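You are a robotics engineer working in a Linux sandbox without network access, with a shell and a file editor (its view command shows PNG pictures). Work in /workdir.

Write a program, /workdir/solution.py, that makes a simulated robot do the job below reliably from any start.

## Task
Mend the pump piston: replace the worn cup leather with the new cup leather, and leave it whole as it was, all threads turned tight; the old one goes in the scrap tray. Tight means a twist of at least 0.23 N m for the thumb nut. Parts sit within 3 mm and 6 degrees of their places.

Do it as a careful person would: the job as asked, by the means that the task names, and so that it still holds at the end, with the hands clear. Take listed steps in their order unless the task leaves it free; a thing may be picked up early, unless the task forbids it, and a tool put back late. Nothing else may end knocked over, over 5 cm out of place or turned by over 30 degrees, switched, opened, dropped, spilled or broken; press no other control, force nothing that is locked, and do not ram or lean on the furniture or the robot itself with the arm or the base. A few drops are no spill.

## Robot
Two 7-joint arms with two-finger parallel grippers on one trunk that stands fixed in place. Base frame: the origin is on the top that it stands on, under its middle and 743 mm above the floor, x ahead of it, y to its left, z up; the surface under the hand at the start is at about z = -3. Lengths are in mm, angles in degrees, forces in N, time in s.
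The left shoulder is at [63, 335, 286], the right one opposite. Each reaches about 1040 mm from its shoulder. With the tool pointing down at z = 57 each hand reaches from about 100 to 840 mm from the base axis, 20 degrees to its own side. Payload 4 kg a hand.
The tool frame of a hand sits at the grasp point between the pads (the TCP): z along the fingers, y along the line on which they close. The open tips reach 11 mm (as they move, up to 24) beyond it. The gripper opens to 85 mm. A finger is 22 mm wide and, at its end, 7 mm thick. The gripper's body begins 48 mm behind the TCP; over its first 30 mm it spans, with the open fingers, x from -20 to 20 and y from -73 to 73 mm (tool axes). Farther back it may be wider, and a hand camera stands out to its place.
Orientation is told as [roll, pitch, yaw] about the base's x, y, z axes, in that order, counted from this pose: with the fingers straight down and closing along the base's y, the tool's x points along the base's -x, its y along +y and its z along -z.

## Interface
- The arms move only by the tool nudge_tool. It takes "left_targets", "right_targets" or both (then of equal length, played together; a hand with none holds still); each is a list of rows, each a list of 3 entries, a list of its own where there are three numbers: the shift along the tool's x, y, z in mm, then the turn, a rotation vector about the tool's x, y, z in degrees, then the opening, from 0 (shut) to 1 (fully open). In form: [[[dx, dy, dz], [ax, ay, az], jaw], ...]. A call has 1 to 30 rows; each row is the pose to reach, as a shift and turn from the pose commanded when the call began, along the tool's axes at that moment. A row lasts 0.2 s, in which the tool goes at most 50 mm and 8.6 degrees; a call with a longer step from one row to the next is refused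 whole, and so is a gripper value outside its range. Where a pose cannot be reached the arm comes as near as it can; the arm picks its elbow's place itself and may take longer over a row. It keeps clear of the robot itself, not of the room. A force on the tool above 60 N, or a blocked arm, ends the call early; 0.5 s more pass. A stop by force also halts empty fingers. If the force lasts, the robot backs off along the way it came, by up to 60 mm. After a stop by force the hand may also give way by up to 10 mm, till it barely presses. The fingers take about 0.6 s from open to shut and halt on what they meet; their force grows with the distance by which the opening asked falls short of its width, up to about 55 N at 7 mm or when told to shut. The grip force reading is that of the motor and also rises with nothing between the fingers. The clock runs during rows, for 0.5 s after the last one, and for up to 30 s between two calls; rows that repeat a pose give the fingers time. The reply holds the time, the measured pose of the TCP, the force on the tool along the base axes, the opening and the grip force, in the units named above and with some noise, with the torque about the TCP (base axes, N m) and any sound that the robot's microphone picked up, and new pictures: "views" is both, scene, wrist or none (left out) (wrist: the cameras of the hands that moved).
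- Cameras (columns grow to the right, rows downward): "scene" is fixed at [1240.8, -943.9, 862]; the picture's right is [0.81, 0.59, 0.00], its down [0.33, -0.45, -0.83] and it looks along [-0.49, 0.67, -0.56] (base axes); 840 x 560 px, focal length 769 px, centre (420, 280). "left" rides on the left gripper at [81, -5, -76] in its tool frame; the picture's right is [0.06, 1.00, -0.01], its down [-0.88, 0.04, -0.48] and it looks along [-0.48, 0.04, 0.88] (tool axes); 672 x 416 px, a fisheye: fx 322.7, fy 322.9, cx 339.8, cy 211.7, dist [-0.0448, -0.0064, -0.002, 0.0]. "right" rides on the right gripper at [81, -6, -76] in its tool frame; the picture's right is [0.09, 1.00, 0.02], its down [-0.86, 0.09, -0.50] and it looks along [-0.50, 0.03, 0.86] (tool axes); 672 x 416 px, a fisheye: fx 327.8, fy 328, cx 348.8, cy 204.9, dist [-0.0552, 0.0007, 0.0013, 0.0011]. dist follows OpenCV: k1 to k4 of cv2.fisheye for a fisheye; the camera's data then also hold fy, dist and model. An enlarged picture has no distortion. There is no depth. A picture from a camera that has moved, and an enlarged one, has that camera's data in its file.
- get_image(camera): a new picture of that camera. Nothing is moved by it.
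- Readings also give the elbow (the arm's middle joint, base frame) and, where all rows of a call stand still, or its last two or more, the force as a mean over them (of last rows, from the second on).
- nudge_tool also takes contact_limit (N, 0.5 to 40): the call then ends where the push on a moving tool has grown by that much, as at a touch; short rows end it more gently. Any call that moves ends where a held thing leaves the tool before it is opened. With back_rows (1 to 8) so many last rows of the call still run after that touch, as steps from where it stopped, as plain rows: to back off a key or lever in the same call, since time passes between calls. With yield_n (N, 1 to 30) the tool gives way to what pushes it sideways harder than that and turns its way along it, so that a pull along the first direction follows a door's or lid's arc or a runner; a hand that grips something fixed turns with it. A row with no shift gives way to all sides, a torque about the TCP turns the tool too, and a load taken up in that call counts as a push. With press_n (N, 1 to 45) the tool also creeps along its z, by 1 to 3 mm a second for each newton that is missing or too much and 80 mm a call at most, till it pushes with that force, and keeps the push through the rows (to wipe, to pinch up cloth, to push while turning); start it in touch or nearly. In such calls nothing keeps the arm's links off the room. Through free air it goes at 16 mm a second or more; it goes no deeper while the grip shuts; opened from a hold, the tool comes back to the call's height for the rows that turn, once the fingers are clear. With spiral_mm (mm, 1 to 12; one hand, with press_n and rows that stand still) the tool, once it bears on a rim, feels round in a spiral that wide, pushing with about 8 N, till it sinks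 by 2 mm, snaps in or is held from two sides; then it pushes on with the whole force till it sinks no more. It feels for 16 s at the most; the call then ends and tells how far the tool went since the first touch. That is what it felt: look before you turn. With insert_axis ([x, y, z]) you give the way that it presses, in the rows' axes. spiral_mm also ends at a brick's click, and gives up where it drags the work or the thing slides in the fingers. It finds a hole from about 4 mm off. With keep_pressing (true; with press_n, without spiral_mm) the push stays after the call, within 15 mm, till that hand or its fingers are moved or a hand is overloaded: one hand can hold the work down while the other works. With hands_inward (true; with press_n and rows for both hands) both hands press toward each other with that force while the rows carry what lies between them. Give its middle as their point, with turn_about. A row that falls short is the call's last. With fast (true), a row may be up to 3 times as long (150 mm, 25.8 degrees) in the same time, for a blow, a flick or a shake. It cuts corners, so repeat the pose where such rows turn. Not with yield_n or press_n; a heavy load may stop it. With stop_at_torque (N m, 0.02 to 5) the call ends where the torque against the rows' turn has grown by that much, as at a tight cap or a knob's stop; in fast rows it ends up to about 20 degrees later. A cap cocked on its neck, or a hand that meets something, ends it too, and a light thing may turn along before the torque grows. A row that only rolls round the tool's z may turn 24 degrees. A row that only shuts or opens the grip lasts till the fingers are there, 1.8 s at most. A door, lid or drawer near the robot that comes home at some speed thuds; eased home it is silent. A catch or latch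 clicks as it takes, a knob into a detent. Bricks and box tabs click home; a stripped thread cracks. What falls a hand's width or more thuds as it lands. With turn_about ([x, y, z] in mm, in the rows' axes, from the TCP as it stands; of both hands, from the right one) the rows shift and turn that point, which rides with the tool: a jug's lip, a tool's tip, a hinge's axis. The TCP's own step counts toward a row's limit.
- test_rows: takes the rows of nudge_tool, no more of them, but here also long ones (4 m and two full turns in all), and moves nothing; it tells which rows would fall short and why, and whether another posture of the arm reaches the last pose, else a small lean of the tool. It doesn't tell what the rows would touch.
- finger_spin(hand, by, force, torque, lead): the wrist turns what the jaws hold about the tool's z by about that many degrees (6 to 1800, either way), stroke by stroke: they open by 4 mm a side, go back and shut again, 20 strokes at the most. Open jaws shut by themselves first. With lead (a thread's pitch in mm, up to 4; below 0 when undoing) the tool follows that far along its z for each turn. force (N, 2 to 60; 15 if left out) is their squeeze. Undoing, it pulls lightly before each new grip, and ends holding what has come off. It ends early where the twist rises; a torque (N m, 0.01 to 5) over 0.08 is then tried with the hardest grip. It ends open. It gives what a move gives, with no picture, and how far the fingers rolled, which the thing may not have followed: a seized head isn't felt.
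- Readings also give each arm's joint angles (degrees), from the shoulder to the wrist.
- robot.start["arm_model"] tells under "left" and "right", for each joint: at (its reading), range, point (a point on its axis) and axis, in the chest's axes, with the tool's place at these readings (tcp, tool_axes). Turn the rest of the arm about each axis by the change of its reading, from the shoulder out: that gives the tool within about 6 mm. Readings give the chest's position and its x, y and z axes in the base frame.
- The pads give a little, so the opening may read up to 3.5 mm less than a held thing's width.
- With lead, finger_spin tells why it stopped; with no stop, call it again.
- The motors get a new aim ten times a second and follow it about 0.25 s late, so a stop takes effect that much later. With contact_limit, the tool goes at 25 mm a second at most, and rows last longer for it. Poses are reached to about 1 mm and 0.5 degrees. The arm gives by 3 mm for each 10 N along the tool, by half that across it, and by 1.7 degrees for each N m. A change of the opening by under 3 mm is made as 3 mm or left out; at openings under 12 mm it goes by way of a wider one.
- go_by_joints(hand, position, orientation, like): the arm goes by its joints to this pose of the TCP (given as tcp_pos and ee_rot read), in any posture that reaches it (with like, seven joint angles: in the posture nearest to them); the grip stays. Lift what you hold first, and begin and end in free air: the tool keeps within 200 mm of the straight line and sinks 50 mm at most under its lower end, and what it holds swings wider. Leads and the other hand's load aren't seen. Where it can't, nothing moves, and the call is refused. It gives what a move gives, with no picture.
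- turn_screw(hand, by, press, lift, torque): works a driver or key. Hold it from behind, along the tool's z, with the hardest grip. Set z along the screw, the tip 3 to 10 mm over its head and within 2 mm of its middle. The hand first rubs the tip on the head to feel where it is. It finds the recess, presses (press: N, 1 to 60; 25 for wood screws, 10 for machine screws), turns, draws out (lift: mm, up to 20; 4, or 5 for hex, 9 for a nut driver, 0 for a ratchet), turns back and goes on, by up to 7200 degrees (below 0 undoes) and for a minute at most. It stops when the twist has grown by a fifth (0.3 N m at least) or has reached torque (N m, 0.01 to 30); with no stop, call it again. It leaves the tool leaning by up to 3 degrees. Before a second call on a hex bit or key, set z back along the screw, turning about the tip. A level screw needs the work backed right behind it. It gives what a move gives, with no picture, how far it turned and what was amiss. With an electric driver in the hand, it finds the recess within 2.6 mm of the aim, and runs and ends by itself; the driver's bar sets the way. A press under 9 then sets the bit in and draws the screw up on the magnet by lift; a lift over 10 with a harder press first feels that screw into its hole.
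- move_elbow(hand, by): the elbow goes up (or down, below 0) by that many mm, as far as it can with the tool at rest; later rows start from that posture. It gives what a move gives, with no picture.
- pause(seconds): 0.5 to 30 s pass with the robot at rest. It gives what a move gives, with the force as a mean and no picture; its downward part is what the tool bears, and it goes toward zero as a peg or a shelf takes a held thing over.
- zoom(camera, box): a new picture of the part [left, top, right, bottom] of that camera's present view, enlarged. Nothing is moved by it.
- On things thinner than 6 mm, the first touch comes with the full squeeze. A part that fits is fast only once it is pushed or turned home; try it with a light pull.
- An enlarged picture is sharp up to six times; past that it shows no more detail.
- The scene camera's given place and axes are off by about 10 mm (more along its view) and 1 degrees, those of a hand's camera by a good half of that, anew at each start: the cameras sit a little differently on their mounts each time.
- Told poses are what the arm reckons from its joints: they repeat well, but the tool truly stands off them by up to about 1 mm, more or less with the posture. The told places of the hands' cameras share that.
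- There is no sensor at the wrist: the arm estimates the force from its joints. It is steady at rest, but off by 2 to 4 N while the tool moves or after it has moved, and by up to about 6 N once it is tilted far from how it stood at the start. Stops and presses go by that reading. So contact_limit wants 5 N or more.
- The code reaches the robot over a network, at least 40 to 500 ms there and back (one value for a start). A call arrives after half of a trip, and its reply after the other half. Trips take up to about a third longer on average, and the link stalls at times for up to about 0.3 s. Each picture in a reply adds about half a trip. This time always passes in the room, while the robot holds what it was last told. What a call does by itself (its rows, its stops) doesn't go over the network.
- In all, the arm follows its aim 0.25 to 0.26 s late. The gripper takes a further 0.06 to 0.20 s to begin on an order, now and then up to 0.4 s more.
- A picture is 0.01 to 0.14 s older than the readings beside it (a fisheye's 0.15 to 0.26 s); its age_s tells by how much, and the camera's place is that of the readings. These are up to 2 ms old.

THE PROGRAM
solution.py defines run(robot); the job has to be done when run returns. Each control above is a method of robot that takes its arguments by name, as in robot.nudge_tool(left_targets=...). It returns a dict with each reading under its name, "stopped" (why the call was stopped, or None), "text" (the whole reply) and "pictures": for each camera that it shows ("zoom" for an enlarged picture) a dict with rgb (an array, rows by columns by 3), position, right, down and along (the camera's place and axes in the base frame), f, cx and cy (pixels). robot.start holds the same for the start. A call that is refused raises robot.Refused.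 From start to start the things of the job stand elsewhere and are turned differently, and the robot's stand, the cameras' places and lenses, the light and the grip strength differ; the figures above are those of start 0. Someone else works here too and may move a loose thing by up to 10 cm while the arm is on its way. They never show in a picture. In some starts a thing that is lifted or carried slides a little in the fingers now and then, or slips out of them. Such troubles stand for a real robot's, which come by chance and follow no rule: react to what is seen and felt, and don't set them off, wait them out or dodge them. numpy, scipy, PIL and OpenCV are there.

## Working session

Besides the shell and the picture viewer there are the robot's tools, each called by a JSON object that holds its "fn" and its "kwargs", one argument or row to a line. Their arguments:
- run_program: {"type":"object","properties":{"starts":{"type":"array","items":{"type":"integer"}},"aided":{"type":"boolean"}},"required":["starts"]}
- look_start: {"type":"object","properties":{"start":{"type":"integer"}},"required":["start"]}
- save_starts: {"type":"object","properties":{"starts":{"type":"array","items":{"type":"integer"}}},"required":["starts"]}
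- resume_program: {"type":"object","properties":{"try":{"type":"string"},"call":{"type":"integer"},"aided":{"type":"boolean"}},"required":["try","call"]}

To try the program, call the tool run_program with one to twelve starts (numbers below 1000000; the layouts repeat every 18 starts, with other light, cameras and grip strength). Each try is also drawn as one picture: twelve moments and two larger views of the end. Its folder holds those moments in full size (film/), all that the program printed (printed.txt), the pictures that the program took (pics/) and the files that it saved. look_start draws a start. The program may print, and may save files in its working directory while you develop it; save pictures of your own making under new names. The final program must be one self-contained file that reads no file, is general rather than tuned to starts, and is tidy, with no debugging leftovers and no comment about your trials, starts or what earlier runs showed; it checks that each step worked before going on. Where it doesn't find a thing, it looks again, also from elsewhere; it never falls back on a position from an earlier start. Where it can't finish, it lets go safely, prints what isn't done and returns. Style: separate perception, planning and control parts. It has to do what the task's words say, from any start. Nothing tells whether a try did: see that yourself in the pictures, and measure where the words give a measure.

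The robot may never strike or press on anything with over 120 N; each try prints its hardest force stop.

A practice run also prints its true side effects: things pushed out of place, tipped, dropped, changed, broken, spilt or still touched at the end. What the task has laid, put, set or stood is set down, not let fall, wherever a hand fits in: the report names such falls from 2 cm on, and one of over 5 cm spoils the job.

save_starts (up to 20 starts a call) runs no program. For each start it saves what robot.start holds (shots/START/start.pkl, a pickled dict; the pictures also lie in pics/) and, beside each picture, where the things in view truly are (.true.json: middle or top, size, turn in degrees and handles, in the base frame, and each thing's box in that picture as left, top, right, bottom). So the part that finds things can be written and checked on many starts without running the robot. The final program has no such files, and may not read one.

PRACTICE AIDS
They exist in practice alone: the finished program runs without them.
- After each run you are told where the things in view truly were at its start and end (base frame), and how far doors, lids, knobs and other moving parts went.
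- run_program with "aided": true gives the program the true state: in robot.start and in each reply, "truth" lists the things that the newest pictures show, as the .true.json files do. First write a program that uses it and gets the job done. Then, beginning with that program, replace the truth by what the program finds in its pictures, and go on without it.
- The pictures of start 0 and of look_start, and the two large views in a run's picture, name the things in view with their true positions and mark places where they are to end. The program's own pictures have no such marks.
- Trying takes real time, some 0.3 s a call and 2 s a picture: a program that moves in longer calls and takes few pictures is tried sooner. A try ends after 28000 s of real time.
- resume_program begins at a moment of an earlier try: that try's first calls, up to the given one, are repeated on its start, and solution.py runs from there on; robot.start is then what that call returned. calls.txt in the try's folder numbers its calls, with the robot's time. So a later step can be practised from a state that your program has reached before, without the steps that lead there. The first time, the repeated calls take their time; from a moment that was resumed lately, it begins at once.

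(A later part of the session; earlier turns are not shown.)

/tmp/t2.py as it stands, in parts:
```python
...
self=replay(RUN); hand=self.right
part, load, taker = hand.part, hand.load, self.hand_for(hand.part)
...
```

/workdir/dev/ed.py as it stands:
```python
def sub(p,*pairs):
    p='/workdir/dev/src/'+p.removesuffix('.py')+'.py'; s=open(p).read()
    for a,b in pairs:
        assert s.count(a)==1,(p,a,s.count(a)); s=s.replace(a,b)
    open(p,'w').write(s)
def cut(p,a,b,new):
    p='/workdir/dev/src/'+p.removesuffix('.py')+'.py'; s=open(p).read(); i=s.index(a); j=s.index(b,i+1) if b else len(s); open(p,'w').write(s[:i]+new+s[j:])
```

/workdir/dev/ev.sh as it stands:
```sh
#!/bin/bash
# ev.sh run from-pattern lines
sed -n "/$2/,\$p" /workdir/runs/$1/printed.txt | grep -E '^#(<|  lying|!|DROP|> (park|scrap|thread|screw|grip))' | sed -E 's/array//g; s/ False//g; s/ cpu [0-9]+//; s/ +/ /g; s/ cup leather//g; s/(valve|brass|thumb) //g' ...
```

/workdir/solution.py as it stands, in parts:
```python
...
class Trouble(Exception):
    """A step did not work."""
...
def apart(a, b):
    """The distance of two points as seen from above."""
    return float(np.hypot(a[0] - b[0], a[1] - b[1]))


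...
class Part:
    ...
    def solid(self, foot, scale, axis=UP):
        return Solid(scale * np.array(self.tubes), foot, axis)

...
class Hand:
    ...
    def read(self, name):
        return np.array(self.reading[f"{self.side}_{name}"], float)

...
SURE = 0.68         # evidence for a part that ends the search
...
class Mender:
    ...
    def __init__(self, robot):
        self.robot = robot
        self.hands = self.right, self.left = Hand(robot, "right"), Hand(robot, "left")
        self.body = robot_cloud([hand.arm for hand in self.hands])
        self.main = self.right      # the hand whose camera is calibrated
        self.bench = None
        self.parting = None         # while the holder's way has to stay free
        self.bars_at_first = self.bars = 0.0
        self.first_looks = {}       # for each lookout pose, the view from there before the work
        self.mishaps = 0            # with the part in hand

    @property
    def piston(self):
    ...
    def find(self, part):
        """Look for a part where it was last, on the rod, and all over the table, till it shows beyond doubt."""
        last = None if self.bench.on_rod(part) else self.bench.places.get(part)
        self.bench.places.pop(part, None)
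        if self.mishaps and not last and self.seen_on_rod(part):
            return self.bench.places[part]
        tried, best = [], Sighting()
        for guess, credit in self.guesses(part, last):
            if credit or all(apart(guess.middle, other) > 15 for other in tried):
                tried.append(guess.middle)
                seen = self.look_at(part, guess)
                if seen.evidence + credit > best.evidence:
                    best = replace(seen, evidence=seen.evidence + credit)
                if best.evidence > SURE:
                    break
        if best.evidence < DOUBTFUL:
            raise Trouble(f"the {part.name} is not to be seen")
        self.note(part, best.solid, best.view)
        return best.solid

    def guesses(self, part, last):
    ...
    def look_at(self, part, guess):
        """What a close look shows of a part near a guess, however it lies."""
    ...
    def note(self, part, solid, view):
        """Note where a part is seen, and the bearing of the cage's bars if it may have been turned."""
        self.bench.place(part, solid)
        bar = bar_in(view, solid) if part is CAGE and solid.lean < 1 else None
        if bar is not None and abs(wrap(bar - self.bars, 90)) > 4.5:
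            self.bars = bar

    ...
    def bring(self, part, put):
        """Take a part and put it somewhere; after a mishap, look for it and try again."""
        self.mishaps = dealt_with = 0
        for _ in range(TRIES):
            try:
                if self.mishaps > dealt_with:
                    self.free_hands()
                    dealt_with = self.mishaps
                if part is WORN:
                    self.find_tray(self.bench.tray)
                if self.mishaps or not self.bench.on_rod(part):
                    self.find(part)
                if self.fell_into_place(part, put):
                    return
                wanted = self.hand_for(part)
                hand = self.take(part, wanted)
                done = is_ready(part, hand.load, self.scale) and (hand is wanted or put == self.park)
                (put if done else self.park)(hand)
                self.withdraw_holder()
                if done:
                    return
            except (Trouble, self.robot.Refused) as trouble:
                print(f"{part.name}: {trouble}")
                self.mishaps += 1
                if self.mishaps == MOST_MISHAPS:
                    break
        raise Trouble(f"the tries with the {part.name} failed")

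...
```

```bash
cd /workdir && dev/ev.sh 031_start36 'DROP new' 40; echo; dev/ev.sh 031_start34 'thread valve weight' 20; sed -n 80,184p dev/src/12_parts.py
```

```text
#DROP new 6 lean 67
#! new: the new slipped out of the fingers
#< seen_on_rod new
#< look_at new ev 0.50 guess [567.7 -86. ] [589.3 -97.9 34.6] err [-3211.7 506.1 750.6] yaw -140.0 tilt 88/110
#< look_at new ev 0.50 guess [546.7 67. ] [547. 87.8 30.5] err [-3254. 691.8 746.5] yaw -140.0 tilt 88/51
#< look_at new ev 0.27 guess [564.7 25. ] [552.3 -0.6 24.7] err [-3248.7 603.4 740.7] yaw -140.0 tilt 88/84
#< look_at new ev 0.52 guess [612.7 -86. ] [621.6 -83.4 23. ] err [-3179.4 520.6 739. ] yaw -140.0 tilt 88/79
#< look_at new ev 0.19 guess [519.7 31. ] [502.7 8.6 23.4] err [-3298.3 612.6 739.4] yaw -140.0 tilt 88/89
#< look_at new ev 0.38 guess [556.5 -99.1] [ 584. -106.6 23.7] err [-3217. 497.4 739.7] yaw -140.0 tilt 88/90
#< look_at new ev 0.41 guess [ 320.2 -270.5] [ 340. -259.3 27.9] err [-3461. 344.7 743.9] yaw -140.0 tilt 88/79
#> grip new call 401
#! new: the fingers closed to 47 mm instead of 54
#< look_at new ev 0.43 guess [589.3 -97.9] [ 594.8 -120.4 14.1] err [-3206.2 483.6 730.1] yaw -140.0 tilt 88/155
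#< look_at new ev 0.50 guess [567.7 -86. ] [588.6 -98.3 35.1] err [-3212.4 505.7 751.1] yaw -140.0 tilt 88/110
#< look_at new ev 0.54 guess [546.7 67. ] [545.4 86.9 28.7] err [-3255.6 690.9 744.7] yaw -140.0 tilt 88/124
#< look_at new ev 0.17 guess [564.7 25. ] [576.5 38. 24.8] err [-3224.5 642. 740.8] yaw -140.0 tilt 88/90
#< look_at new ev 0.00 guess [1068.7 229. ] None None
#< look_at new ev 0.47 guess [612.7 -86. ] [618. -83.3 36. ] err [-3183. 520.7 752. ] yaw -140.0 tilt 88/103
#< look_at new ev 0.39 guess [ 556.5 -101.7] [ 578.3 -106.6 32.4] err [-3222.7 497.4 748.4] yaw -140.0 tilt 88/91
#< look_at new ev 0.44 guess [ 320.2 -270.5] [ 340.5 -258.4 27. ] err [-3460.5 345.6 743. ] yaw -140.0 tilt 88/82
#< look_at new ev 0.00 guess [995.5 330. ] None None
#> grip new call 476
#! new: the fingers closed to 47 mm instead of 54
#< look_at new ev 0.40 guess [588.6 -98.3] [ 596. -119.6 16. ] err [-3205. 484.4 732. ] yaw -140.0 tilt 88/156
#< look_at new ev 0.48 guess [567.7 -86. ] [587.8 -97.8 34.7] err [-3213.2 506.2 750.7] yaw -140.0 tilt 88/110
#< look_at new ev 0.57 guess [543.7 67. ] [540.8 92. 22.4] err [-3260.2 696. 738.4] yaw -140.0 tilt 88/122
#< look_at new ev 0.14 guess [567.7 28. ] [577.9 29.5 24.2] err [-3223.1 633.5 740.2] yaw -140.0 tilt 88/85
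#< look_at new ev 0.42 guess [612.7 -86. ] [619.1 -81.8 34.9] err [-3181.9 522.2 750.9] yaw -140.0 tilt 88/79
#< look_at new ev 0.00 guess [1038.7 208. ] None None
#< look_at new ev 0.37 guess [ 320.2 -270.5] [ 327.4 -287.3 25.8] err [-3473.6 316.7 741.8] yaw -140.0 tilt 88/123
#< look_at new ev 0.44 guess [ 559.7 -100.8] [ 579.7 -100.1 32.7] err [-3221.3 503.9 748.7] yaw -140.0 tilt 88/89
#> grip new call 555
#! new: the fingers closed to 47 mm instead of 54
#< look_at new ev 0.39 guess [540.8 92. ] [557.9 111.6 19.7] err [-3243.1 715.6 735.7] yaw -140.0 tilt 88/61
#< look_at new ev 0.49 guess [567.7 -86. ] [587.8 -97.9 34.8] err [-3213.2 506.1 750.8] yaw -140.0 tilt 88/110
#< look_at new ev 0.58 guess [546.7 67. ] [532.8 86.1 24.8] err [-3268.2 690.1 740.8] yaw -140.0 tilt 88/127
#< look_at new ev 0.15 guess [564.7 25. ] [587.1 31.2 23.7] err [-3213.9 635.2 739.7] yaw -140.0 tilt 88/89
#< look_at new ev 0.47 guess [612.7 -86. ] [595.1 -80.6 36.2] err [-3205.9 523.4 752.2] yaw -140.0 tilt 88/78
#< look_at new ev 0.00 guess [1035.7 211. ] None None
#< look_at new ev 0.43 guess [ 316.3 -269. ] [ 339.1 -257.7 25.7] err [-3461.9 346.3 741.7] yaw -140.0 tilt 88/83

#> thread weight call 395
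#< load weight seen-exp None exp-true err [ 0.3 0.4 -0.7] yaw 92.0 tilt 0/0
#< seen_on_rod weight True [ 559.1 -148.7 59.9] err [ 0.1 -0.7 -0.9] yaw 92.0 tilt 0/0 [-1. 0.3 -0.3]
#< look_at cage ev 1.00 guess [ 712.6 -276.1] [ 712.5 -276. 28. ] err [0.5 0. 0. ] yaw 0.0 tilt 0/0
#> grip cage call 405
#> thread cage call 410
#< load cage seen-exp None exp-true err [0.8 0. 0.1] yaw -84.0 tilt 0/0
#< seen_on_rod cage True [ 559.9 -148.8 35.3] err [ 0.9 0.2 -0.1] yaw -83.0 tilt 0/0 [-0.2 0.1 0.3]
#! cage: it is not turned as it was
#< seen_on_rod cage True [ 559.7 -148.9 34.9] err [ 0.7 0.1 -0.5] yaw -83.0 tilt 0/0 [-0.4 0.1 -0.2]
#> grip cage call 422
#> thread cage call 427
#< load cage seen-exp None exp-true err [ 0.1 0.1 -0.8] yaw 0.0 tilt 0/0
#< seen_on_rod cage True [ 560.2 -148.4 35.2] err [ 0.2 -0.4 -0.2] yaw 0.0 tilt 0/0 [0.1 0.5 0.2]
#< look_at nut ev 1.00 guess [ 422.7 -149.5] [ 411.5 -159. 5.5] err [ 0.5 0. -0.5] yaw -156.0 tilt 0/0
#> grip nut call 438
#> screw_on nut call 443
#< load nut seen-exp None exp-true err [ 0.9 -0.2 0.6] yaw -77.0 tilt 0/0
#< seen_on_rod nut True [ 560.6 -149.1 94.5] err [ 0.6 -0.1 -0.3] yaw 56.0 tilt 0/0 [ 0.5 -0.2 -2. ]
#! The piston is mended.
    """How much more clearly a picture shows a part just so than the other way up."""
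    if part.either_way:
        return 1.0
    return clearness(view, solid) - clearness(view, fitted([view], solid.pointing(-solid.axis), 2))


def levelled(part, solid):
    """A measured solid, made exactly level if it nearly is, and face up if either face will do."""
    axis = solid.axis * (-1 if part.either_way and solid.axis[2] < 0 else 1)
    return solid.pointing(np.sign(axis[2]) * UP if abs(axis[2]) > 0.99 else axis)


@dataclass(frozen=True)
class Sighting:
    """How clearly a part showed, in what pose, and in which view."""
    evidence: float = 0.0
    solid: Solid = None
    view: View = None


def fallen_part_in(views, part, guess, spots, others):
    """The best sighting of a part that rests anyhow near one of some spots; it counts less on other parts."""
    solid = lying(views, guess, part.side, spots, 24)
    likeness = min(1, 1.2 * max(part.likeness(hue_of(view, solid)) for view in views))
    alone = all(np.linalg.norm(solid.middle - other.middle) > 0.5 * (solid.radius + other.radius) for other in others)
    return Sighting(evidence(views, solid, 0.3) * likeness * (1 if alone else 0.7), levelled(part, solid), views[0])


def quarter_mean(angles):
    """The mean of bearings that are alike if they differ by quarter turns."""
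    return np.angle(np.exp(4j * np.radians(angles)).sum(), deg=True) / 4


def bar_in(view, cage):
    """The bearing of one of an upright cage's four bars, a strip of its hue between two edges; or None."""
    view, facing = view.coarsened(cage.middle, 5.0), bearing(view.eye - cage.foot)
    heights = np.linspace(0.4, 0.65, 10) * cage.height

    def wall(angles, radius):
        return np.array([cage.at(height) + radius * level(angle) for angle in angles for height in heights])

    def edges(angles):
        points = wall(angles, cage.radius)
        return view.edge_fit(points, view.normals(points, UP)).reshape(len(angles), -1).mean(1)

    angles = facing + np.arange(-45, 45)
    hues = hue(view.lookup(view.tones, wall(angles, 0.97 * cage.radius)))
    unlike = np.linalg.norm(hues - hue_of(view, cage), axis=1).reshape(len(angles), -1).mean(1)
    near = facing + wrap(quarter_mean(angles[unlike.argsort()[:BAR + 2]]) - facing, 90) + span(BAR / 2, 0.5)
    scores = edges(near - BAR / 2) + edges(near + BAR / 2)
    return near[scores.argmax()] if scores.max() > 0.85 else None


def piston_colours(view, piston):
    """How well the nut's brass stands out from the cage's green, from 0 to 1."""
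    nut = piston.seated(NUT)
    contrast = np.subtract(NUT.hue, CAGE.hue)
    seen = hue_of(view, nut) - hue_of(view.past(nut), piston.seated(CAGE))
    return float(np.clip(np.nan_to_num(2 * seen @ contrast / (contrast @ contrast)), 0, 1))


def likely_pistons(view, guess, reach):
    """Places within reach of a guess where a picture may show the piston, the best first."""
    view = view.coarsened(guess.top, 1.0)
    shifts, scores = scanned(view, guess.outside(), reach)
    found = [(scores[k], replace(guess, foot=guess.foot + shifts[k])) for k in best_apart(shifts, scores, 12, 30)]
    return [piston for _, piston in sorted(found, key=lambda one: -one[0] * (0.5 + piston_colours(view, one[1])))]


def piston_in(view, guess, reach):
    """The piston as one enlarged picture shows it, or None."""
    for piston in likely_pistons(view, guess, reach)[:2]:
        outside = located(view, piston.outside(), 6, 30, lean=1.0)
        piston = replace(piston, foot=outside.at(outside.height) - UP * outside.height)
        if clearness(view, outside) > 0.5 and piston_colours(view, piston) > 0.5:
            return piston
    return None


def calibrated(sightings, finely=True):
    """The hand camera's mounting error and the piston, from pairs of a view and the piston in it."""
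    spread = np.array([4, 4, 8, 0.5, 0.5, 0.5, 50, 50, 50, 0.06, 2])
    first = np.r_[np.zeros(6), sightings[-1][1].foot, Piston.scale, Piston.slack]

    def misses(x):
        rows = [(x - first) / spread]
        for view, seen in sightings:
            true_view, sight = view.corrected(x[:6]), (seen.top - view.eye) @ view.axes / seen.scale
            miss = (Piston(x[6:9], x[9]).top - true_view.eye) @ true_view.axes - sight * x[9]
            rows.append((miss - 0.85 * unit(sight) * (miss @ unit(sight))) / (0.003 * np.linalg.norm(sight)))
        return np.concatenate(rows)

    def pairs(x):
        piston = Piston(x[6:9], x[9], x[10])
        nut, under = piston.seated(NUT), replace(piston.outside(), tubes=piston.outside().tubes[1:])
        views = [view.corrected(x[:6]) for view, _ in sightings]
        return ([(view.past(piston.rod), nut) for view in views]
                + [(view.past(nut, piston.rod), under) for view in views])

    x = least_squares(misses, first).x
    if finely:
        x = adjusted(pairs, x, spread)
    return x[:6], Piston(x[6:9], x[9], x[10])
```

```bash
cd /workdir && python - <<'E'
exec(open('dev/ed.py').read())
sub('40_task',("""        self.mishaps = 0            # with the part in hand
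""","""        self.mishaps = 0            # with the part in hand
        self.doubted = []           # places where it was taken to be on weak evidence
"""),
("""                seen = self.look_at(part, guess)
                if seen.evidence + credit > best.evidence:
""","""                seen = self.look_at(part, guess)
                if seen.solid and seen.evidence < SURE:
                    credit -= 0.05 * sum(apart(seen.solid.middle, other) < 12 for other in self.doubted)
                if seen.evidence + credit > best.evidence:
"""),
("""            raise Trouble(f"the {part.name} is not to be seen")
        self.note(""","""            raise Trouble(f"the {part.name} is not to be seen")
        if best.evidence < SURE + 0.1:
            self.doubted.append(best.solid.middle)
        self.note("""),
("""        self.mishaps = dealt_with = 0
""","""        self.mishaps, self.doubted, dealt_with = 0, [], 0
"""))
E
cat dev/src/*.py > solution.py; python -m pyflakes solution.py 2>&1 | head; awk 'length>120' solution.py | wc -l; grep -n "home_in\|Spy\|truth" solution.py; python -c "import runpy;runpy.run_path('solution.py')['run']"; cp solution.py dev/clean_032.py; head -30 solution.py
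```

```text
python3.13: No module named pyflakes
0
"""Mend the pump piston: take the stack off its rod, swap the cup leather, build it up again.

The file has five parts: geometry, perception, planning, control and the job itself.
Lengths are in mm, angles in degrees, forces in N, all in the robot's base frame.
"""
import itertools
from dataclasses import dataclass, replace
from functools import cached_property

import cv2
import numpy as np
from scipy import ndimage
from scipy.optimize import least_squares
from scipy.spatial import KDTree
from scipy.spatial.transform import Rotation

# ======================================================================================
# Geometry
# ======================================================================================

UP = np.array([0.0, 0.0, 1.0])
FULL_OPENING = 85.0


class Trouble(Exception):
    """A step did not work."""


def unit(v):
    return v / (np.linalg.norm(v, axis=-1, keepdims=True) + 1e-12)
```

{"fn": "run_program", "kwargs": {
  "starts": [112,113,114,115,116,117,118,119,120,121,122,123]
}}

```text
start 112: the program ran to its end; ended at 826 s after 334 calls; force stops 0; side effects: none; picture: runs/032_start112/film.png
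truly, at the start (base frame, mm): new cup leather middle [571.0, -133.0, 4.0], turned 28.0 degrees; brass follower middle [434.0, -141.0, 38.0], turned 1.0 degrees; valve rubber middle [434.0, -141.0, 53.0], turned 1.0 degrees; valve weight middle [434.0, -141.0, 63.0], turned 1.0 degrees; valve cage middle [434.0, -141.0, 62.0], turned 1.0 degrees; thumb nut middle [434.0, -141.0, 99.0], turned -143.0 degrees; worn cup leather middle [434.0, -141.0, 31.0], turned 1.0 degrees; scrap tray top [745.0, -93.0, 0.0], turned 17.0 degrees; pump piston leaflet middle [409.0, 114.0, 131.0], turned -1.0 degrees; firebrick middle [211.0, -367.0, 7.0], turned 50.0 degrees
truly, at the end (base frame, mm): new cup leather middle [435.0, -141.0, 31.0], turned 48.0 degrees; brass follower middle [435.0, -141.0, 38.0], turned -170.0 degrees; valve rubber middle [435.0, -141.0, 53.0], turned 108.0 degrees; valve weight middle [434.0, -141.0, 63.0], turned 92.0 degrees; valve cage middle [435.0, -140.0, 61.0], turned 94.0 degrees; thumb nut middle [434.0, -141.0, 98.0], turned 8.0 degrees; worn cup leather middle [746.0, -92.0, 8.0], turned -28.0 degrees; scrap tray top [745.0, -93.0, 0.0], turned 17.0 degrees; pump piston leaflet middle [409.0, 114.0, 131.0], turned -1.0 degrees; tallow crock middle [693.0, 252.0, 28.0], turned 53.0 degrees
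The piston is mended.

start 113: the program ran to its end; ended at 738 s after 308 calls; force stops 0; side effects: none; picture: runs/032_start113/film.png
truly, at the start (base frame, mm): new cup leather middle [405.0, -192.0, 3.0], turned 134.0 degrees; brass follower middle [427.0, -72.0, 37.0], turned 0.0 degrees; valve rubber middle [427.0, -72.0, 52.0], turned 0.0 degrees; valve weight middle [427.0, -72.0, 62.0], turned 0.0 degrees; valve cage middle [427.0, -72.0, 60.0], turned 0.0 degrees; thumb nut middle [427.0, -72.0, 97.0], turned -7.0 degrees; worn cup leather middle [427.0, -72.0, 30.0], turned 0.0 degrees; scrap tray top [719.0, -41.0, -1.0], turned 6.0 degrees; pump piston leaflet middle [408.0, 273.0, 136.0], turned 1.0 degrees; firebrick middle [258.0, -299.0, 6.0], turned 29.0 degrees; scrap tray middle [719.0, -41.0, 7.0], turned 6.0 degrees
truly, at the end (base frame, mm): new cup leather middle [427.0, -72.0, 30.0], turned -16.0 degrees; brass follower middle [427.0, -71.0, 37.0], turned 85.0 degrees; valve rubber middle [427.0, -72.0, 52.0], turned -70.0 degrees; valve weight middle [427.0, -72.0, 62.0], turned -92.0 degrees; valve cage middle [427.0, -71.0, 60.0], turned -91.0 degrees; thumb nut middle [427.0, -72.0, 96.0], turned 8.0 degrees; worn cup leather middle [719.0, -42.0, 7.0], turned -41.0 degrees; scrap tray top [719.0, -41.0, -1.0], turned 6.0 degrees; pump piston leaflet middle [408.0, 273.0, 136.0], turned 1.0 degrees; tallow crock middle [783.0, 373.0, 26.0], turned 18.0 degrees
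The piston is mended.

start 114: the program ran to its end; ended at 944 s after 361 calls; force stops 0; side effects: none; picture: runs/032_start114/film.png
truly, at the start (base frame, mm): new cup leather middle [337.0, 26.0, 5.0], turned -64.0 degrees; brass follower middle [440.0, -13.0, 42.0], turned 6.0 degrees; valve rubber middle [440.0, -13.0, 59.0], turned 6.0 degrees; valve weight middle [440.0, -13.0, 70.0], turned 6.0 degrees; valve cage middle [440.0, -13.0, 68.0], turned 6.0 degrees; thumb nut middle [440.0, -13.0, 109.0], turned 157.0 degrees; worn cup leather middle [440.0, -13.0, 34.0], turned 6.0 degrees; scrap tray top [586.0, 77.0, 0.0], turned -131.0 degrees; pump piston leaflet middle [358.0, 234.0, 122.0], turned 5.0 degrees; scrap tray middle [586.0, 77.0, 9.0], turned -131.0 degrees; firebrick middle [302.0, -274.0, 7.0], turned 56.0 degrees
truly, at the end (base frame, mm): new cup leather middle [440.0, -13.0, 34.0], turned 87.0 degrees; brass follower middle [441.0, -13.0, 42.0], turned 124.0 degrees; valve rubber middle [441.0, -13.0, 59.0], turned -4.0 degrees; valve weight middle [441.0, -13.0, 70.0], turned -85.0 degrees; valve cage middle [441.0, -13.0, 68.0], turned 95.0 degrees; thumb nut middle [440.0, -13.0, 108.0], turned -177.0 degrees; worn cup leather middle [586.0, 79.0, 9.0], turned 6.0 degrees; scrap tray top [586.0, 78.0, 0.0], turned -131.0 degrees; pump piston leaflet middle [358.0, 234.0, 122.0], turned 5.0 degrees; tallow crock middle [653.0, 402.0, 26.0], turned 25.0 degrees; firebrick middle [302.0, -274.0, 7.0], turned 56.0 degrees; pump barrel middle [802.0, 475.0, 75.0], turned -31.0 degrees
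valve cage: there is no free spot on the table
brass follower: the brass follower slipped out of the fingers
The piston is mended.

start 115: the program ran to its end; ended at 811 s after 323 calls; force stops 0; side effects: none; picture: runs/032_start115/film.png
truly, at the start (base frame, mm): new cup leather middle [687.0, -202.0, 6.0], turned 24.0 degrees; brass follower middle [594.0, -41.0, 44.0], turned 6.0 degrees; valve rubber middle [594.0, -41.0, 61.0], turned 6.0 degrees; valve cage middle [594.0, -41.0, 70.0], turned 6.0 degrees; thumb nut middle [594.0, -41.0, 113.0], turned 157.0 degrees; worn cup leather middle [594.0, -41.0, 36.0], turned 6.0 degrees; scrap tray top [879.0, 28.0, 1.0], turned 20.0 degrees; pump piston leaflet middle [572.0, 191.0, 121.0], turned 1.0 degrees; firebrick middle [432.0, -188.0, 8.0], turned 18.0 degrees
truly, at the end (base frame, mm): new cup leather middle [595.0, -41.0, 36.0], turned -156.0 degrees; brass follower middle [595.0, -41.0, 44.0], turned 136.0 degrees; valve rubber middle [595.0, -41.0, 61.0], turned 102.0 degrees; valve weight middle [594.0, -41.0, 72.0], turned 105.0 degrees; valve cage middle [595.0, -41.0, 70.0], turned 95.0 degrees; thumb nut middle [594.0, -41.0, 111.0], turned -114.0 degrees; worn cup leather middle [880.0, 30.0, 10.0], turned -54.0 degrees; scrap tray top [879.0, 28.0, 1.0], turned 20.0 degrees; pump piston leaflet middle [572.0, 191.0, 121.0], turned 1.0 degrees; firebrick middle [432.0, -188.0, 8.0], turned 18.0 degrees
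brass follower: it has slid in the fingers
The piston is mended.

start 116: the program ran to its end; ended at 763 s after 311 calls; force stops 0; side effects: none; picture: runs/032_start116/film.png
truly, at the start (base frame, mm): new cup leather middle [652.0, -162.0, 1.0], turned -54.0 degrees; brass follower middle [566.0, -57.0, 36.0], turned 1.0 degrees; valve rubber middle [566.0, -57.0, 52.0], turned 1.0 degrees; valve weight middle [566.0, -57.0, 62.0], turned 1.0 degrees; valve cage middle [566.0, -57.0, 60.0], turned 1.0 degrees; thumb nut middle [566.0, -57.0, 98.0], turned 148.0 degrees; worn cup leather middle [566.0, -57.0, 28.0], turned 1.0 degrees; scrap tray top [845.0, -15.0, -4.0], turned 9.0 degrees; pump piston leaflet middle [457.0, 180.0, 121.0], turned 11.0 degrees; firebrick middle [399.0, -280.0, 3.0], turned 23.0 degrees
truly, at the end (base frame, mm): new cup leather middle [566.0, -57.0, 28.0], turned 155.0 degrees; brass follower middle [566.0, -57.0, 36.0], turned 80.0 degrees; valve rubber middle [566.0, -57.0, 52.0], turned -70.0 degrees; valve weight middle [566.0, -57.0, 62.0], turned 78.0 degrees; valve cage middle [566.0, -57.0, 60.0], turned 88.0 degrees; thumb nut middle [566.0, -57.0, 98.0], turned -122.0 degrees; worn cup leather middle [847.0, -14.0, 5.0], turned -57.0 degrees; scrap tray top [845.0, -15.0, -4.0], turned 9.0 degrees; pump piston leaflet middle [457.0, 180.0, 121.0], turned 11.0 degrees; firebrick middle [399.0, -280.0, 3.0], turned 23.0 degrees
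The piston is mended.

start 117: the program ran to its end; ended at 1611 s after 543 calls; force stops 0; side effects: none; picture: runs/032_start117/film.png
truly, at the start (base frame, mm): new cup leather middle [545.0, -238.0, 6.0], turned 89.0 degrees; brass follower middle [556.0, -128.0, 41.0], turned 4.0 degrees; valve rubber middle [556.0, -128.0, 57.0], turned 4.0 degrees; valve weight middle [556.0, -128.0, 67.0], turned 4.0 degrees; valve cage middle [556.0, -128.0, 65.0], turned 4.0 degrees; thumb nut middle [556.0, -128.0, 103.0], turned 123.0 degrees; worn cup leather middle [556.0, -128.0, 34.0], turned 4.0 degrees; scrap tray top [777.0, -82.0, 2.0], turned -37.0 degrees; pump piston leaflet middle [488.0, 177.0, 126.0], turned -10.0 degrees; firebrick middle [347.0, -353.0, 9.0], turned 46.0 degrees
truly, at the end (base frame, mm): new cup leather middle [545.0, -238.0, 6.0], turned 89.0 degrees; brass follower middle [556.0, -128.0, 41.0], turned 4.0 degrees; valve rubber middle [556.0, -128.0, 57.0], turned 4.0 degrees; valve weight middle [556.0, -128.0, 67.0], turned 4.0 degrees; valve cage middle [556.0, -128.0, 65.0], turned 4.0 degrees; thumb nut middle [742.0, -3.0, 13.0], turned 162.0 degrees; worn cup leather middle [556.0, -128.0, 34.0], turned 4.0 degrees; scrap tray top [781.0, -83.0, 2.0], turned -40.0 degrees; pump piston leaflet middle [487.0, 177.0, 126.0], turned -10.0 degrees; firebrick middle [347.0, -353.0, 9.0], turned 46.0 degrees; tallow crock middle [777.0, 348.0, 30.0], turned -9.0 degrees
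thumb nut: the thumb nut slipped out of the fingers
thumb nut: the fingers met something on their way down
thumb nut: the fingers met something on their way down
thumb nut: the fingers met something on their way down
thumb nut: the fingers met something on their way down
thumb nut: the fingers met something on their way down
thumb nut: the fingers met something on their way down
Stopped: the tries with the thumb nut failed. Not done: take off the thumb nut; take off the valve cage; take off the valve weight; take off the valve rubber; take off the brass follower; lay the worn cup leather in the scrap tray; fit the new cup leather; fit the brass follower; fit the valve rubber; fit the valve weight; fit the valve cage; screw the thumb nut tight.

start 118: the program ran to its end; ended at 920 s after 331 calls; force stops 0; side effects: none; picture: runs/032_start118/film.png
truly, at the start (base frame, mm): new cup leather middle [576.0, 2.0, -1.0], turned -103.0 degrees; brass follower middle [535.0, -97.0, 32.0], turned 5.0 degrees; valve rubber middle [535.0, -97.0, 47.0], turned 5.0 degrees; valve weight middle [535.0, -97.0, 57.0], turned 5.0 degrees; valve cage middle [535.0, -97.0, 55.0], turned 5.0 degrees; thumb nut middle [535.0, -97.0, 90.0], turned 5.0 degrees; worn cup leather middle [535.0, -97.0, 25.0], turned 5.0 degrees; scrap tray top [831.0, -63.0, -5.0], turned -4.0 degrees; pump piston leaflet middle [495.0, 258.0, 122.0], turned 22.0 degrees; firebrick middle [314.0, -316.0, 2.0], turned 4.0 degrees
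truly, at the end (base frame, mm): new cup leather middle [535.0, -97.0, 25.0], turned -80.0 degrees; brass follower middle [535.0, -97.0, 32.0], turned -96.0 degrees; valve rubber middle [536.0, -97.0, 47.0], turned 105.0 degrees; valve weight middle [536.0, -97.0, 57.0], turned -95.0 degrees; valve cage middle [535.0, -96.0, 55.0], turned -85.0 degrees; thumb nut middle [535.0, -97.0, 90.0], turned -93.0 degrees; worn cup leather middle [833.0, -62.0, 3.0], turned -47.0 degrees; scrap tray top [832.0, -62.0, -5.0], turned -4.0 degrees; pump piston leaflet middle [495.0, 258.0, 122.0], turned 22.0 degrees; firebrick middle [314.0, -316.0, 2.0], turned 4.0 degrees; tallow crock middle [748.0, 376.0, 22.0], turned 24.0 degrees
new cup leather: the new cup leather slipped out of the fingers
The piston is mended.

start 119: the program ran to its end; ended at 783 s after 314 calls; force stops 0; side effects: none; picture: runs/032_start119/film.png
truly, at the start (base frame, mm): new cup leather middle [430.0, -105.0, -1.0], turned 87.0 degrees; brass follower middle [464.0, -9.0, 32.0], turned 6.0 degrees; valve rubber middle [464.0, -9.0, 47.0], turned 6.0 degrees; valve weight middle [464.0, -9.0, 57.0], turned 6.0 degrees; valve cage middle [464.0, -9.0, 55.0], turned 6.0 degrees; thumb nut middle [464.0, -9.0, 92.0], turned 68.0 degrees; worn cup leather middle [464.0, -9.0, 25.0], turned 6.0 degrees; scrap tray top [736.0, 32.0, -5.0], turned 13.0 degrees; pump piston leaflet middle [424.0, 297.0, 117.0], turned 19.0 degrees; firebrick middle [301.0, -171.0, 2.0], turned -7.0 degrees; scrap tray middle [736.0, 32.0, 3.0], turned 13.0 degrees
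truly, at the end (base frame, mm): new cup leather middle [464.0, -10.0, 25.0], turned 67.0 degrees; brass follower middle [464.0, -9.0, 32.0], turned -91.0 degrees; valve rubber middle [464.0, -9.0, 47.0], turned -64.0 degrees; valve weight middle [464.0, -10.0, 57.0], turned 95.0 degrees; valve cage middle [464.0, -9.0, 55.0], turned 97.0 degrees; thumb nut middle [464.0, -9.0, 90.0], turned 48.0 degrees; worn cup leather middle [736.0, 29.0, 3.0], turned -34.0 degrees; scrap tray top [736.0, 32.0, -5.0], turned 13.0 degrees; pump piston leaflet middle [424.0, 297.0, 117.0], turned 19.0 degrees; tallow crock middle [751.0, 436.0, 21.0], turned -8.0 degrees
The piston is mended.

start 120: the program ran to its end; ended at 941 s after 369 calls; force stops 0; side effects: none; picture: runs/032_start120/film.png
truly, at the start (base frame, mm): new cup leather middle [633.0, -147.0, 8.0], turned -161.0 degrees; brass follower middle [583.0, -35.0, 44.0], turned 4.0 degrees; valve rubber middle [583.0, -35.0, 60.0], turned 4.0 degrees; valve weight middle [583.0, -35.0, 70.0], turned 4.0 degrees; valve cage middle [583.0, -35.0, 68.0], turned 4.0 degrees; thumb nut middle [583.0, -35.0, 107.0], turned 169.0 degrees; worn cup leather middle [583.0, -35.0, 36.0], turned 4.0 degrees; scrap tray top [896.0, 30.0, 4.0], turned -10.0 degrees; pump piston leaflet middle [391.0, 187.0, 129.0], turned 14.0 degrees; firebrick middle [386.0, -284.0, 11.0], turned -14.0 degrees
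truly, at the end (base frame, mm): new cup leather middle [582.0, -35.0, 36.0], turned 49.0 degrees; brass follower middle [582.0, -35.0, 44.0], turned 74.0 degrees; valve rubber middle [582.0, -34.0, 60.0], turned 9.0 degrees; valve weight middle [582.0, -35.0, 70.0], turned 167.0 degrees; valve cage middle [583.0, -34.0, 68.0], turned -176.0 degrees; thumb nut middle [583.0, -35.0, 106.0], turned -76.0 degrees; worn cup leather middle [898.0, 32.0, 13.0], turned -65.0 degrees; scrap tray top [896.0, 30.0, 4.0], turned -10.0 degrees; pump piston leaflet middle [391.0, 187.0, 129.0], turned 14.0 degrees; firebrick middle [386.0, -284.0, 11.0], turned -14.0 degrees
valve cage: it does not go down the rod
valve cage: it does not go down the rod
The piston is mended.

start 121: the program ran to its end; ended at 984 s after 349 calls; force stops 0; side effects: none; picture: runs/032_start121/film.png
truly, at the start (base frame, mm): new cup leather middle [284.0, -149.0, 8.0], turned 159.0 degrees; brass follower middle [144.0, -171.0, 42.0], turned 90.0 degrees; valve rubber middle [144.0, -171.0, 57.0], turned 90.0 degrees; valve weight middle [144.0, -171.0, 67.0], turned 90.0 degrees; valve cage middle [144.0, -171.0, 65.0], turned 90.0 degrees; thumb nut middle [144.0, -171.0, 103.0], turned -104.0 degrees; worn cup leather middle [144.0, -171.0, 35.0], turned 90.0 degrees; scrap tray top [122.0, 109.0, 4.0], turned 88.0 degrees; firebrick middle [389.0, -345.0, 11.0], turned 43.0 degrees
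truly, at the end (base frame, mm): new cup leather middle [144.0, -171.0, 35.0], turned -11.0 degrees; brass follower middle [144.0, -172.0, 42.0], turned 14.0 degrees; valve rubber middle [144.0, -171.0, 57.0], turned 91.0 degrees; valve weight middle [144.0, -172.0, 67.0], turned 92.0 degrees; valve cage middle [144.0, -172.0, 65.0], turned 91.0 degrees; thumb nut middle [144.0, -171.0, 101.0], turned 50.0 degrees; worn cup leather middle [122.0, 109.0, 12.0], turned -161.0 degrees; scrap tray top [122.0, 109.0, 4.0], turned 88.0 degrees; firebrick middle [389.0, -345.0, 11.0], turned 43.0 degrees
The piston is mended.

start 122: the program ran to its end; ended at 3307 s after 884 calls; force stops 0; side effects: none; picture: runs/032_start122/film.png
truly, at the start (base frame, mm): new cup leather middle [551.0, 72.0, 5.0], turned -21.0 degrees; brass follower middle [492.0, -93.0, 42.0], turned 2.0 degrees; valve rubber middle [492.0, -93.0, 59.0], turned 2.0 degrees; valve weight middle [492.0, -93.0, 70.0], turned 2.0 degrees; valve cage middle [492.0, -93.0, 68.0], turned 2.0 degrees; thumb nut middle [492.0, -93.0, 111.0], turned -12.0 degrees; worn cup leather middle [492.0, -93.0, 34.0], turned 2.0 degrees; scrap tray top [657.0, -166.0, 0.0], turned 167.0 degrees; pump piston leaflet middle [488.0, 246.0, 132.0], turned 8.0 degrees; firebrick middle [327.0, -313.0, 7.0], turned -43.0 degrees
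truly, at the end (base frame, mm): new cup leather middle [551.0, 72.0, 5.0], turned -21.0 degrees; brass follower middle [492.0, -94.0, 42.0], turned 2.0 degrees; valve rubber middle [491.0, -93.0, 59.0], turned 5.0 degrees; valve weight middle [491.0, -93.0, 70.0], turned 5.0 degrees; valve cage middle [482.0, -81.0, 77.0], turned 39.0 degrees; thumb nut middle [448.0, 26.0, 4.0], turned 46.0 degrees; worn cup leather middle [492.0, -94.0, 34.0], turned 2.0 degrees; scrap tray top [657.0, -166.0, 0.0], turned 167.0 degrees; pump piston leaflet middle [488.0, 246.0, 132.0], turned 8.0 degrees; firebrick middle [327.0, -313.0, 7.0], turned -43.0 degrees
valve cage: the valve cage slipped out of the fingers
valve cage: the valve cage is not to be seen
valve cage: the valve cage is not to be seen
valve cage: the valve cage is not to be seen
valve cage: the valve cage is not to be seen
valve cage: the valve cage is not to be seen
valve cage: the valve cage is not to be seen
Stopped: the tries with the valve cage failed. Not done: take off the valve cage; take off the valve weight; take off the valve rubber; take off the brass follower; lay the worn cup leather in the scrap tray; fit the new cup leather; fit the brass follower; fit the valve rubber; fit the valve weight; fit the valve cage; screw the thumb nut tight.

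start 123: the program ran to its end; ended at 829 s after 306 calls; force stops 0; side effects: none; picture: runs/032_start123/film.png
truly, at the start (base frame, mm): new cup leather middle [577.0, 54.0, 8.0], turned 7.0 degrees; brass follower middle [528.0, -41.0, 42.0], turned 4.0 degrees; valve rubber middle [528.0, -41.0, 57.0], turned 4.0 degrees; valve cage middle [528.0, -41.0, 65.0], turned 4.0 degrees; thumb nut middle [528.0, -41.0, 103.0], turned 42.0 degrees; worn cup leather middle [528.0, -41.0, 35.0], turned 4.0 degrees; scrap tray top [703.0, -133.0, 3.0], turned 133.0 degrees; pump piston leaflet middle [409.0, 195.0, 132.0], turned 0.0 degrees; firebrick middle [393.0, -236.0, 11.0], turned 32.0 degrees
truly, at the end (base frame, mm): new cup leather middle [528.0, -41.0, 35.0], turned 7.0 degrees; brass follower middle [528.0, -41.0, 42.0], turned 77.0 degrees; valve rubber middle [528.0, -41.0, 57.0], turned 95.0 degrees; valve weight middle [527.0, -41.0, 67.0], turned -15.0 degrees; valve cage middle [528.0, -41.0, 65.0], turned -87.0 degrees; thumb nut middle [528.0, -41.0, 101.0], turned -33.0 degrees; worn cup leather middle [704.0, -132.0, 12.0], turned 175.0 degrees; scrap tray top [704.0, -132.0, 3.0], turned 133.0 degrees; pump piston leaflet middle [409.0, 195.0, 132.0], turned 0.0 degrees; firebrick middle [393.0, -236.0, 11.0], turned 32.0 degrees; tallow crock middle [746.0, 414.0, 30.0], turned 5.0 degrees
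The piston is mended.
```

```bash
cd /workdir && cat dev/pm.py; ls runs/032_start117/pics | grep png | wc -l; ls runs/032_start117/pics | grep png | sed -n 15,50p | tr '\n' ' '; head -c 600 runs/032_start117/calls.txt; cat dev/src/22_grips.py
```

```text
import sys,glob,cv2,numpy as np
run,a,b=sys.argv[1],int(sys.argv[2]),int(sys.argv[3]); kind=sys.argv[4] if len(sys.argv)>4 else 'zoom'; cols=int(sys.argv[5]) if len(sys.argv)>5 else 8
F=[f for f in sorted(glob.glob(f'/workdir/runs/{run}/pics/*_{kind}.png')) if a<=int(f.split('/')[-1].split('_')[0])<=b]
w=1600//cols; ims=[]
for f in F:
    i=cv2.imread(f); i=cv2.resize(i,(w,int(i.shape[0]*w/i.shape[1])),interpolation=cv2.INTER_AREA); cv2.putText(i,f.split('/')[-1][:3],(3,16),0,.55,(0,255,255),2); ims.append(i)
h=max(i.shape[0] for i in ims); M=np.zeros((h*((len(ims)-1)//cols+1),w*cols,3),np.uint8)
for k,i in enumerate(ims): M[k//cols*h:k//cols*h+i.shape[0],k%cols*w:k%cols*w+w]=i
cv2.imwrite('/tmp/m.png',M)
180
037_zoom.png 041_zoom.png 046_right.png 048_right.png 051_right.png 054_zoom.png 131_zoom.png 134_zoom.png 138_right.png 142_right.png 144_right.png 147_right.png 152_zoom.png 154_zoom.png 158_zoom.png 160_zoom.png 163_zoom.png 168_zoom.png 171_zoom.png 173_zoom.png 175_right.png 178_zoom.png 180_zoom.png 182_right.png 186_zoom.png 189_zoom.png 191_right.png 194_zoom.png 197_zoom.png 200_zoom.png 202_zoom.png 205_right.png 207_right.png 209_zoom.png 211_zoom.png 215_right.png 1 5.1 s nudge_tool
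2 7.2 s nudge_tool
3 11.9 s go_by_joints
4 17.0 s nudge_tool
5 18.5 s nudge_tool
6 18.7 s get_image
7 30.7 s nudge_tool
8 30.9 s get_image
9 31.2 s zoom
10 36.1 s nudge_tool
11 36.4 s get_image
12 36.6 s zoom
13 41.9 s nudge_tool
14 42.1 s get_image
15 42.4 s zoom
16 47.7 s nudge_tool
17 47.9 s get_image
18 48.2 s zoom
19 51.8 s move_elbow
20 56.0 s nudge_tool
21 56.2 s zoom
22 58.1 s move_elbow
23 61.4 s nudge_tool
24 61.6 s zoom
25 63.2 s move_elbow
26 67.4 s nudge_tool
27 67.6 s zoom
28 69.5 s move_elbow
29 74.0 s nudge_tool
30 74.2 s zoom
31 79.5 s move_elbow
32 85.2 s ndef hand_cloud(pose, opening):
    """Points all through a hand."""
    points = [list(itertools.product(*(np.linspace(a, b, int((b - a) / 16) + 2) for a, b in box.T)))
              for box in hand_boxes(opening)]
    return pose.p + np.vstack(points) @ pose.axes.T


def limb_cloud(*joints):
    """Points round the links between an arm's joints."""
    links = [Solid(np.array([(0, 55, -40, np.linalg.norm(b - a) + 40)]), a, unit(b - a))
             for a, b in zip(joints, joints[1:])]
    return np.vstack([cloud_of(link)[::3] for link in links])


def resting_cloud(arm):
    return np.vstack([hand_cloud(arm.rest, FULL_OPENING), limb_cloud(arm.shoulder, *arm.links(arm.rest))])


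def clutter_cloud(bench, past_edge=True):
    """Points on the skin of the bench's heights, with or without those past the table's edge."""
    heights = bench.heights
    if not past_edge:
        hull = cv2.convexHull(np.argwhere(heights.T == 0))
        heights = heights * cv2.fillConvexPoly(np.zeros(heights.shape), hull, 1)
    lowest = ndimage.minimum_filter(heights, 3)
    return np.vstack([(bench.grid + (heights - depth)[..., None] * UP)[(heights > depth) & (heights - depth >= lowest)]
                      for depth in np.arange(0, TALLEST, 15)])


def oblong_cloud(oblong):
    """Points on a plate's top or a tray's rim."""
    points = level_grid(oblong.p, 120, 4.0)
    inset = oblong.inset(points)
    return points[(inset > 0) & (inset < (6 if oblong.rim else np.inf))] + oblong.rim * UP


def bench_cloud(bench, but=np.full(3, 1e6), past_edge=True):
    """Points on all that stands on the table, but for what stands at one place."""
    solids = [bench.piston.stand, bench.piston.rod, *bench.places.values()]
    clouds = [cloud_of(solid) for solid in solids if apart(solid.middle, but) > 8]
    clouds += [oblong_cloud(oblong) for oblong in (bench.plate, bench.jaws, bench.tray)
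               if oblong and oblong.inset(but) < 1.5 * oblong.rim]
    return np.vstack([clutter_cloud(bench, past_edge), *clouds])


HEADINGS = np.arange(-180.0, 180.0, 10.0)
TILTS = -42.0, 58.0  # between these the hand keeps off the table


def gripping(part, solid, scale, heading, tilt):
    """The pose at which the fingertips pinch an upright part."""
    pose = Pose(solid.at(scale * part.pinch), heading, tilt)
    return pose.shifted(pose.axes @ [tilt / 8, 0, 5 - tip_reach(scale * part.width)])


def gripping_fallen(solid, heading, tilt):
    """The pose at which the fingertips pinch a fallen part across its widest ring."""
    _, radius, low, high = max(solid.tubes, key=lambda tube: (tube[1], tube[3]))
    pinch, aside = solid.at((low + high) / 2), tilt / 8 * (abs(solid.axis[2]) > 0.8)
    corner = 5 * np.cos(np.radians(tilt)) + (11 - abs(aside)) * abs(np.sin(np.radians(tilt)))
    pose = Pose(at_height(pinch, max(pinch[2], solid.lowest + corner + 2)), heading, tilt)
    return pose.shifted(pose.axes @ [aside, 0, 5 - tip_reach(2 * radius)])


@dataclass(frozen=True)
class Grips:
    """Poses for gripping a part, how wide it is there, and how far the fingers open for it."""
    poses: list
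    width: float
    opening: float


def upright_grips(part, solid, scale, tilt):
    poses = [gripping(part, solid, scale, heading, tilt) for heading in HEADINGS]
    return Grips(poses, scale * part.width, scale * part.width + part.spread)


def grip_choices(part, solid, scale):
    """Groups of grips for a part, the most useful first.

    A fallen part is righted by tilting the hand about the line on which its fingers close, from
    upside down by way of its side. The later groups only serve to carry a part to a better place;
    the last takes it by its faces, for when it has rolled up against something.
    """
    if solid.lean < 1:
        return [upright_grips(part, solid, scale, tilt) for tilt in (part.tilt, 20, 40 - part.tilt, -25, 55)]
    toward, width = bearing(solid.axis), 2 * solid.radius
    swing = solid.lean - part.side * (solid.lean > part.side + 12)
    senses = HEADINGS if solid.lean > 179 else (0, 180) if part.either_way and solid.lean > 80 else (0,)
    groups = []
    for spare in 0, 18 * (solid.lean <= part.side + 12):
        ahead = np.clip(TILTS[1] - 8 - swing + spare, TILTS[0], 0)
        back = np.clip(TILTS[0] + 2 + swing - spare, 0, TILTS[1])
        groups.append([(toward + sense + turned, tilt)
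                       for sense in senses for turned, tilt in ((0, ahead), (180, back))])
    for askew, tilts in itertools.product((0.1, 0.45), ((0, -20, 25), (-40, 50))):
        headings = [heading for heading in toward + HEADINGS if abs(solid.axis @ level(heading + 90)) < askew]
        groups.append(itertools.product(headings, tilts))
    choices = [Grips([gripping_fallen(solid, *grip) for grip in group], width, width + 16) for group in groups]
    if abs(solid.axis[2]) < 0.55:
        poses = [Pose(solid.middle + aside * level(toward + 90), toward + turned, tilt)
                 for aside, turned, tilt in itertools.product((0, -8, 8), (-90, 90), (0, -20, 25, 45))]
        choices.append(Grips([pose.shifted((3 - tip_reach(solid.height)) * pose.axes[:, 2]) for pose in poses],
                             solid.height, solid.height + 24))
    return choices


def in_tool(part, solid, p, axes):
    """A gripped part in the tool frame; the fingers centre it and turn it square."""
    load = solid.moved(-p, axes.T, p)
    axis = unit(load.axis * ([0, 1, 0] if abs(load.axis[1]) > 0.7 else [1, 0, 1]))
    return load.pointing(-axis if part.either_way and axis[2] > 0 else axis).moved(load.middle * [0, -1, 0])


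def upright_tilt(load):
    return bearing([-load.axis[2], load.axis[0]])


def is_ready(part, load, scale):
    """Whether a part is held as it has to be for its final place."""
    pose = gripping(part, part.solid(np.zeros(3), scale), scale, 0, part.tilt)
    return abs(upright_tilt(load) - part.tilt) < 4 and np.linalg.norm(pose.p + pose.axes @ load.foot) < 4


def resting_tilt(part, load):
    """The tilt at which to set a load down: upright if that can be, else on its side or upside down."""
    for lean, spare in ((0, 22), (part.side, 8), (-part.side, 8), (180, 22)):
        tilt = wrap(upright_tilt(load) + lean)
        if abs(np.clip(tilt, *TILTS) - tilt) <= spare:
            return float(np.clip(tilt, *TILTS))
    return float(np.clip(upright_tilt(load), *TILTS))


def placings(load, spot, tilt, headings=HEADINGS):
    """The poses at which a load rests on a spot."""
    poses = [Pose(np.zeros(3), heading, tilt) for heading in headings]
    loads = [load.moved(pose.p, pose.axes) for pose in poses]
    return [pose.shifted(there.resting(spot).foot - there.foot) for pose, there in zip(poses, loads)]


def settled(solid):
    """A solid as it stands once it has dropped flat onto the face that it nearly lies on."""
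    if abs(solid.axis[2]) < 0.9:
        return solid
    return solid.pointing(np.sign(solid.axis[2]) * UP).resting(at_height(solid.middle, solid.lowest))


def ranked(arm, poses, lift, boxes, cloud, liked=None):
    """The poses that the arm can come down to by a lift, by room, an easy wrist and a liked heading."""
    merits = []
    for pose in poses:
        descent = [pose.raised(share * lift) for share in (1, 0.5, 0)]
        if all(map(arm.reaches, descent)):
            room = min(gap(there, boxes, cloud, 25.0) for there in descent)
            roll, bend, spin = np.abs(arm.posture(pose)[4:])
            cost = 0.03 * (roll + spin) + 0.3 * max(0, 38 - bend) + 0.1 * max(0, spin - 120)
            if liked is not None:
                cost += 0.12 * abs(wrap(pose.heading - liked, 180))
            if room > 2:
                merits.append((room - cost, pose))
    for _, pose in sorted(merits, key=lambda one: -one[0]):
        if route(arm, arm.rest, arm.unwound(pose.raised(lift)), boxes, cloud):
            yield pose


def roomiest(*arguments):
    return next(ranked(*arguments), None)


def close_lookouts(target, least):
    """Groups of poses whose camera sees a target aslant from some height on, the nearest first."""
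    groups = [[Pose(target + height * UP + (height / 2 - 40) * level(heading), heading) for heading in HEADINGS]
              for height in (least, 145, 240, 340)]
    return groups + [[Pose(target + 145 * UP, heading, 40) for heading in HEADINGS]]


def parking_spots(bench, solid, cloud, near):
    """Places on the table for a part, the best first: with room all round, and near a point."""
    spots = np.array([bench.piston.foot + radius * level(angle) for radius in range(90, 250, 12) for angle in HEADINGS])
    room = KDTree(cloud[cloud[:, 2] < bench.piston.table + 120, :2]).query(spots[:, :2])[0] - solid.radius
    merit = np.minimum(room, 48 + 0.6 * solid.height) - 0.12 * np.linalg.norm((spots - near)[:, :2], axis=1)
    return spots[best_apart(spots, (room > 15) * (merit + 100), 80, 30)]


@dataclass(frozen=True, eq=False)
class Parting:
    """How two hands part the follower from the worn leather that clings to it.

    The puller takes the follower from above and lifts both. The holder, with its wrist bent
    backward, comes down its way and in from the side, holds the leather back, and lowers it.
    """
    LIFT = 30.0
    pull: Pose
    way: list
    hold: Pose
    lowered: Pose

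    def room(self, cloud):
        poses = subdivided([*self.way, self.hold, self.lowered, self.way[-1]], 30.0)
        return min(gap(pose, hand_boxes(FULL_OPENING), cloud, 25.0) for pose in poses)


def holding(piston, lift, heading, tilt, back=12.0):
    """The pose for gripping the lifted leather from the side."""
    pose = Pose(piston.seated(WORN).at(piston.scale * WORN.pinch + lift), heading, tilt)
    return pose.shifted(-back * pose.axes[:, 2])


def planned_parting(holder, puller, piston, cloud):
    """The parting with most room that both arms reach."""
    plans = []
    for turned, askew in itertools.product(range(25, 101, 5), (-45, 45)):
        heading = holder.azimuth(piston.foot) + turned
        ready = holding(piston, Parting.LIFT, heading, 80, back=70)
        plan = Parting(gripping(FOLLOWER, piston.seated(FOLLOWER), piston.scale, heading + askew, 0),
                       [Pose(at_height(ready.p - 55 * level(heading), 300), heading, 75), ready.raised(90), ready],
                       holding(piston, Parting.LIFT, heading, 80), holding(piston, 10, heading, 72))
        if (all(holder.reaches(pose, -1) for pose in [*plan.way, plan.hold, plan.lowered])
                and puller.reaches(plan.pull) and puller.reaches(plan.pull.raised(100))):
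            plans.append((plan.room(cloud) - 0.1 * abs(turned - 55) - 0.02 * abs(puller.posture(plan.pull)[6]), plan))
    if not plans:
        raise Trouble("the two hands do not both reach the piston")
    return max(plans, key=lambda one: one[0])[1]
```

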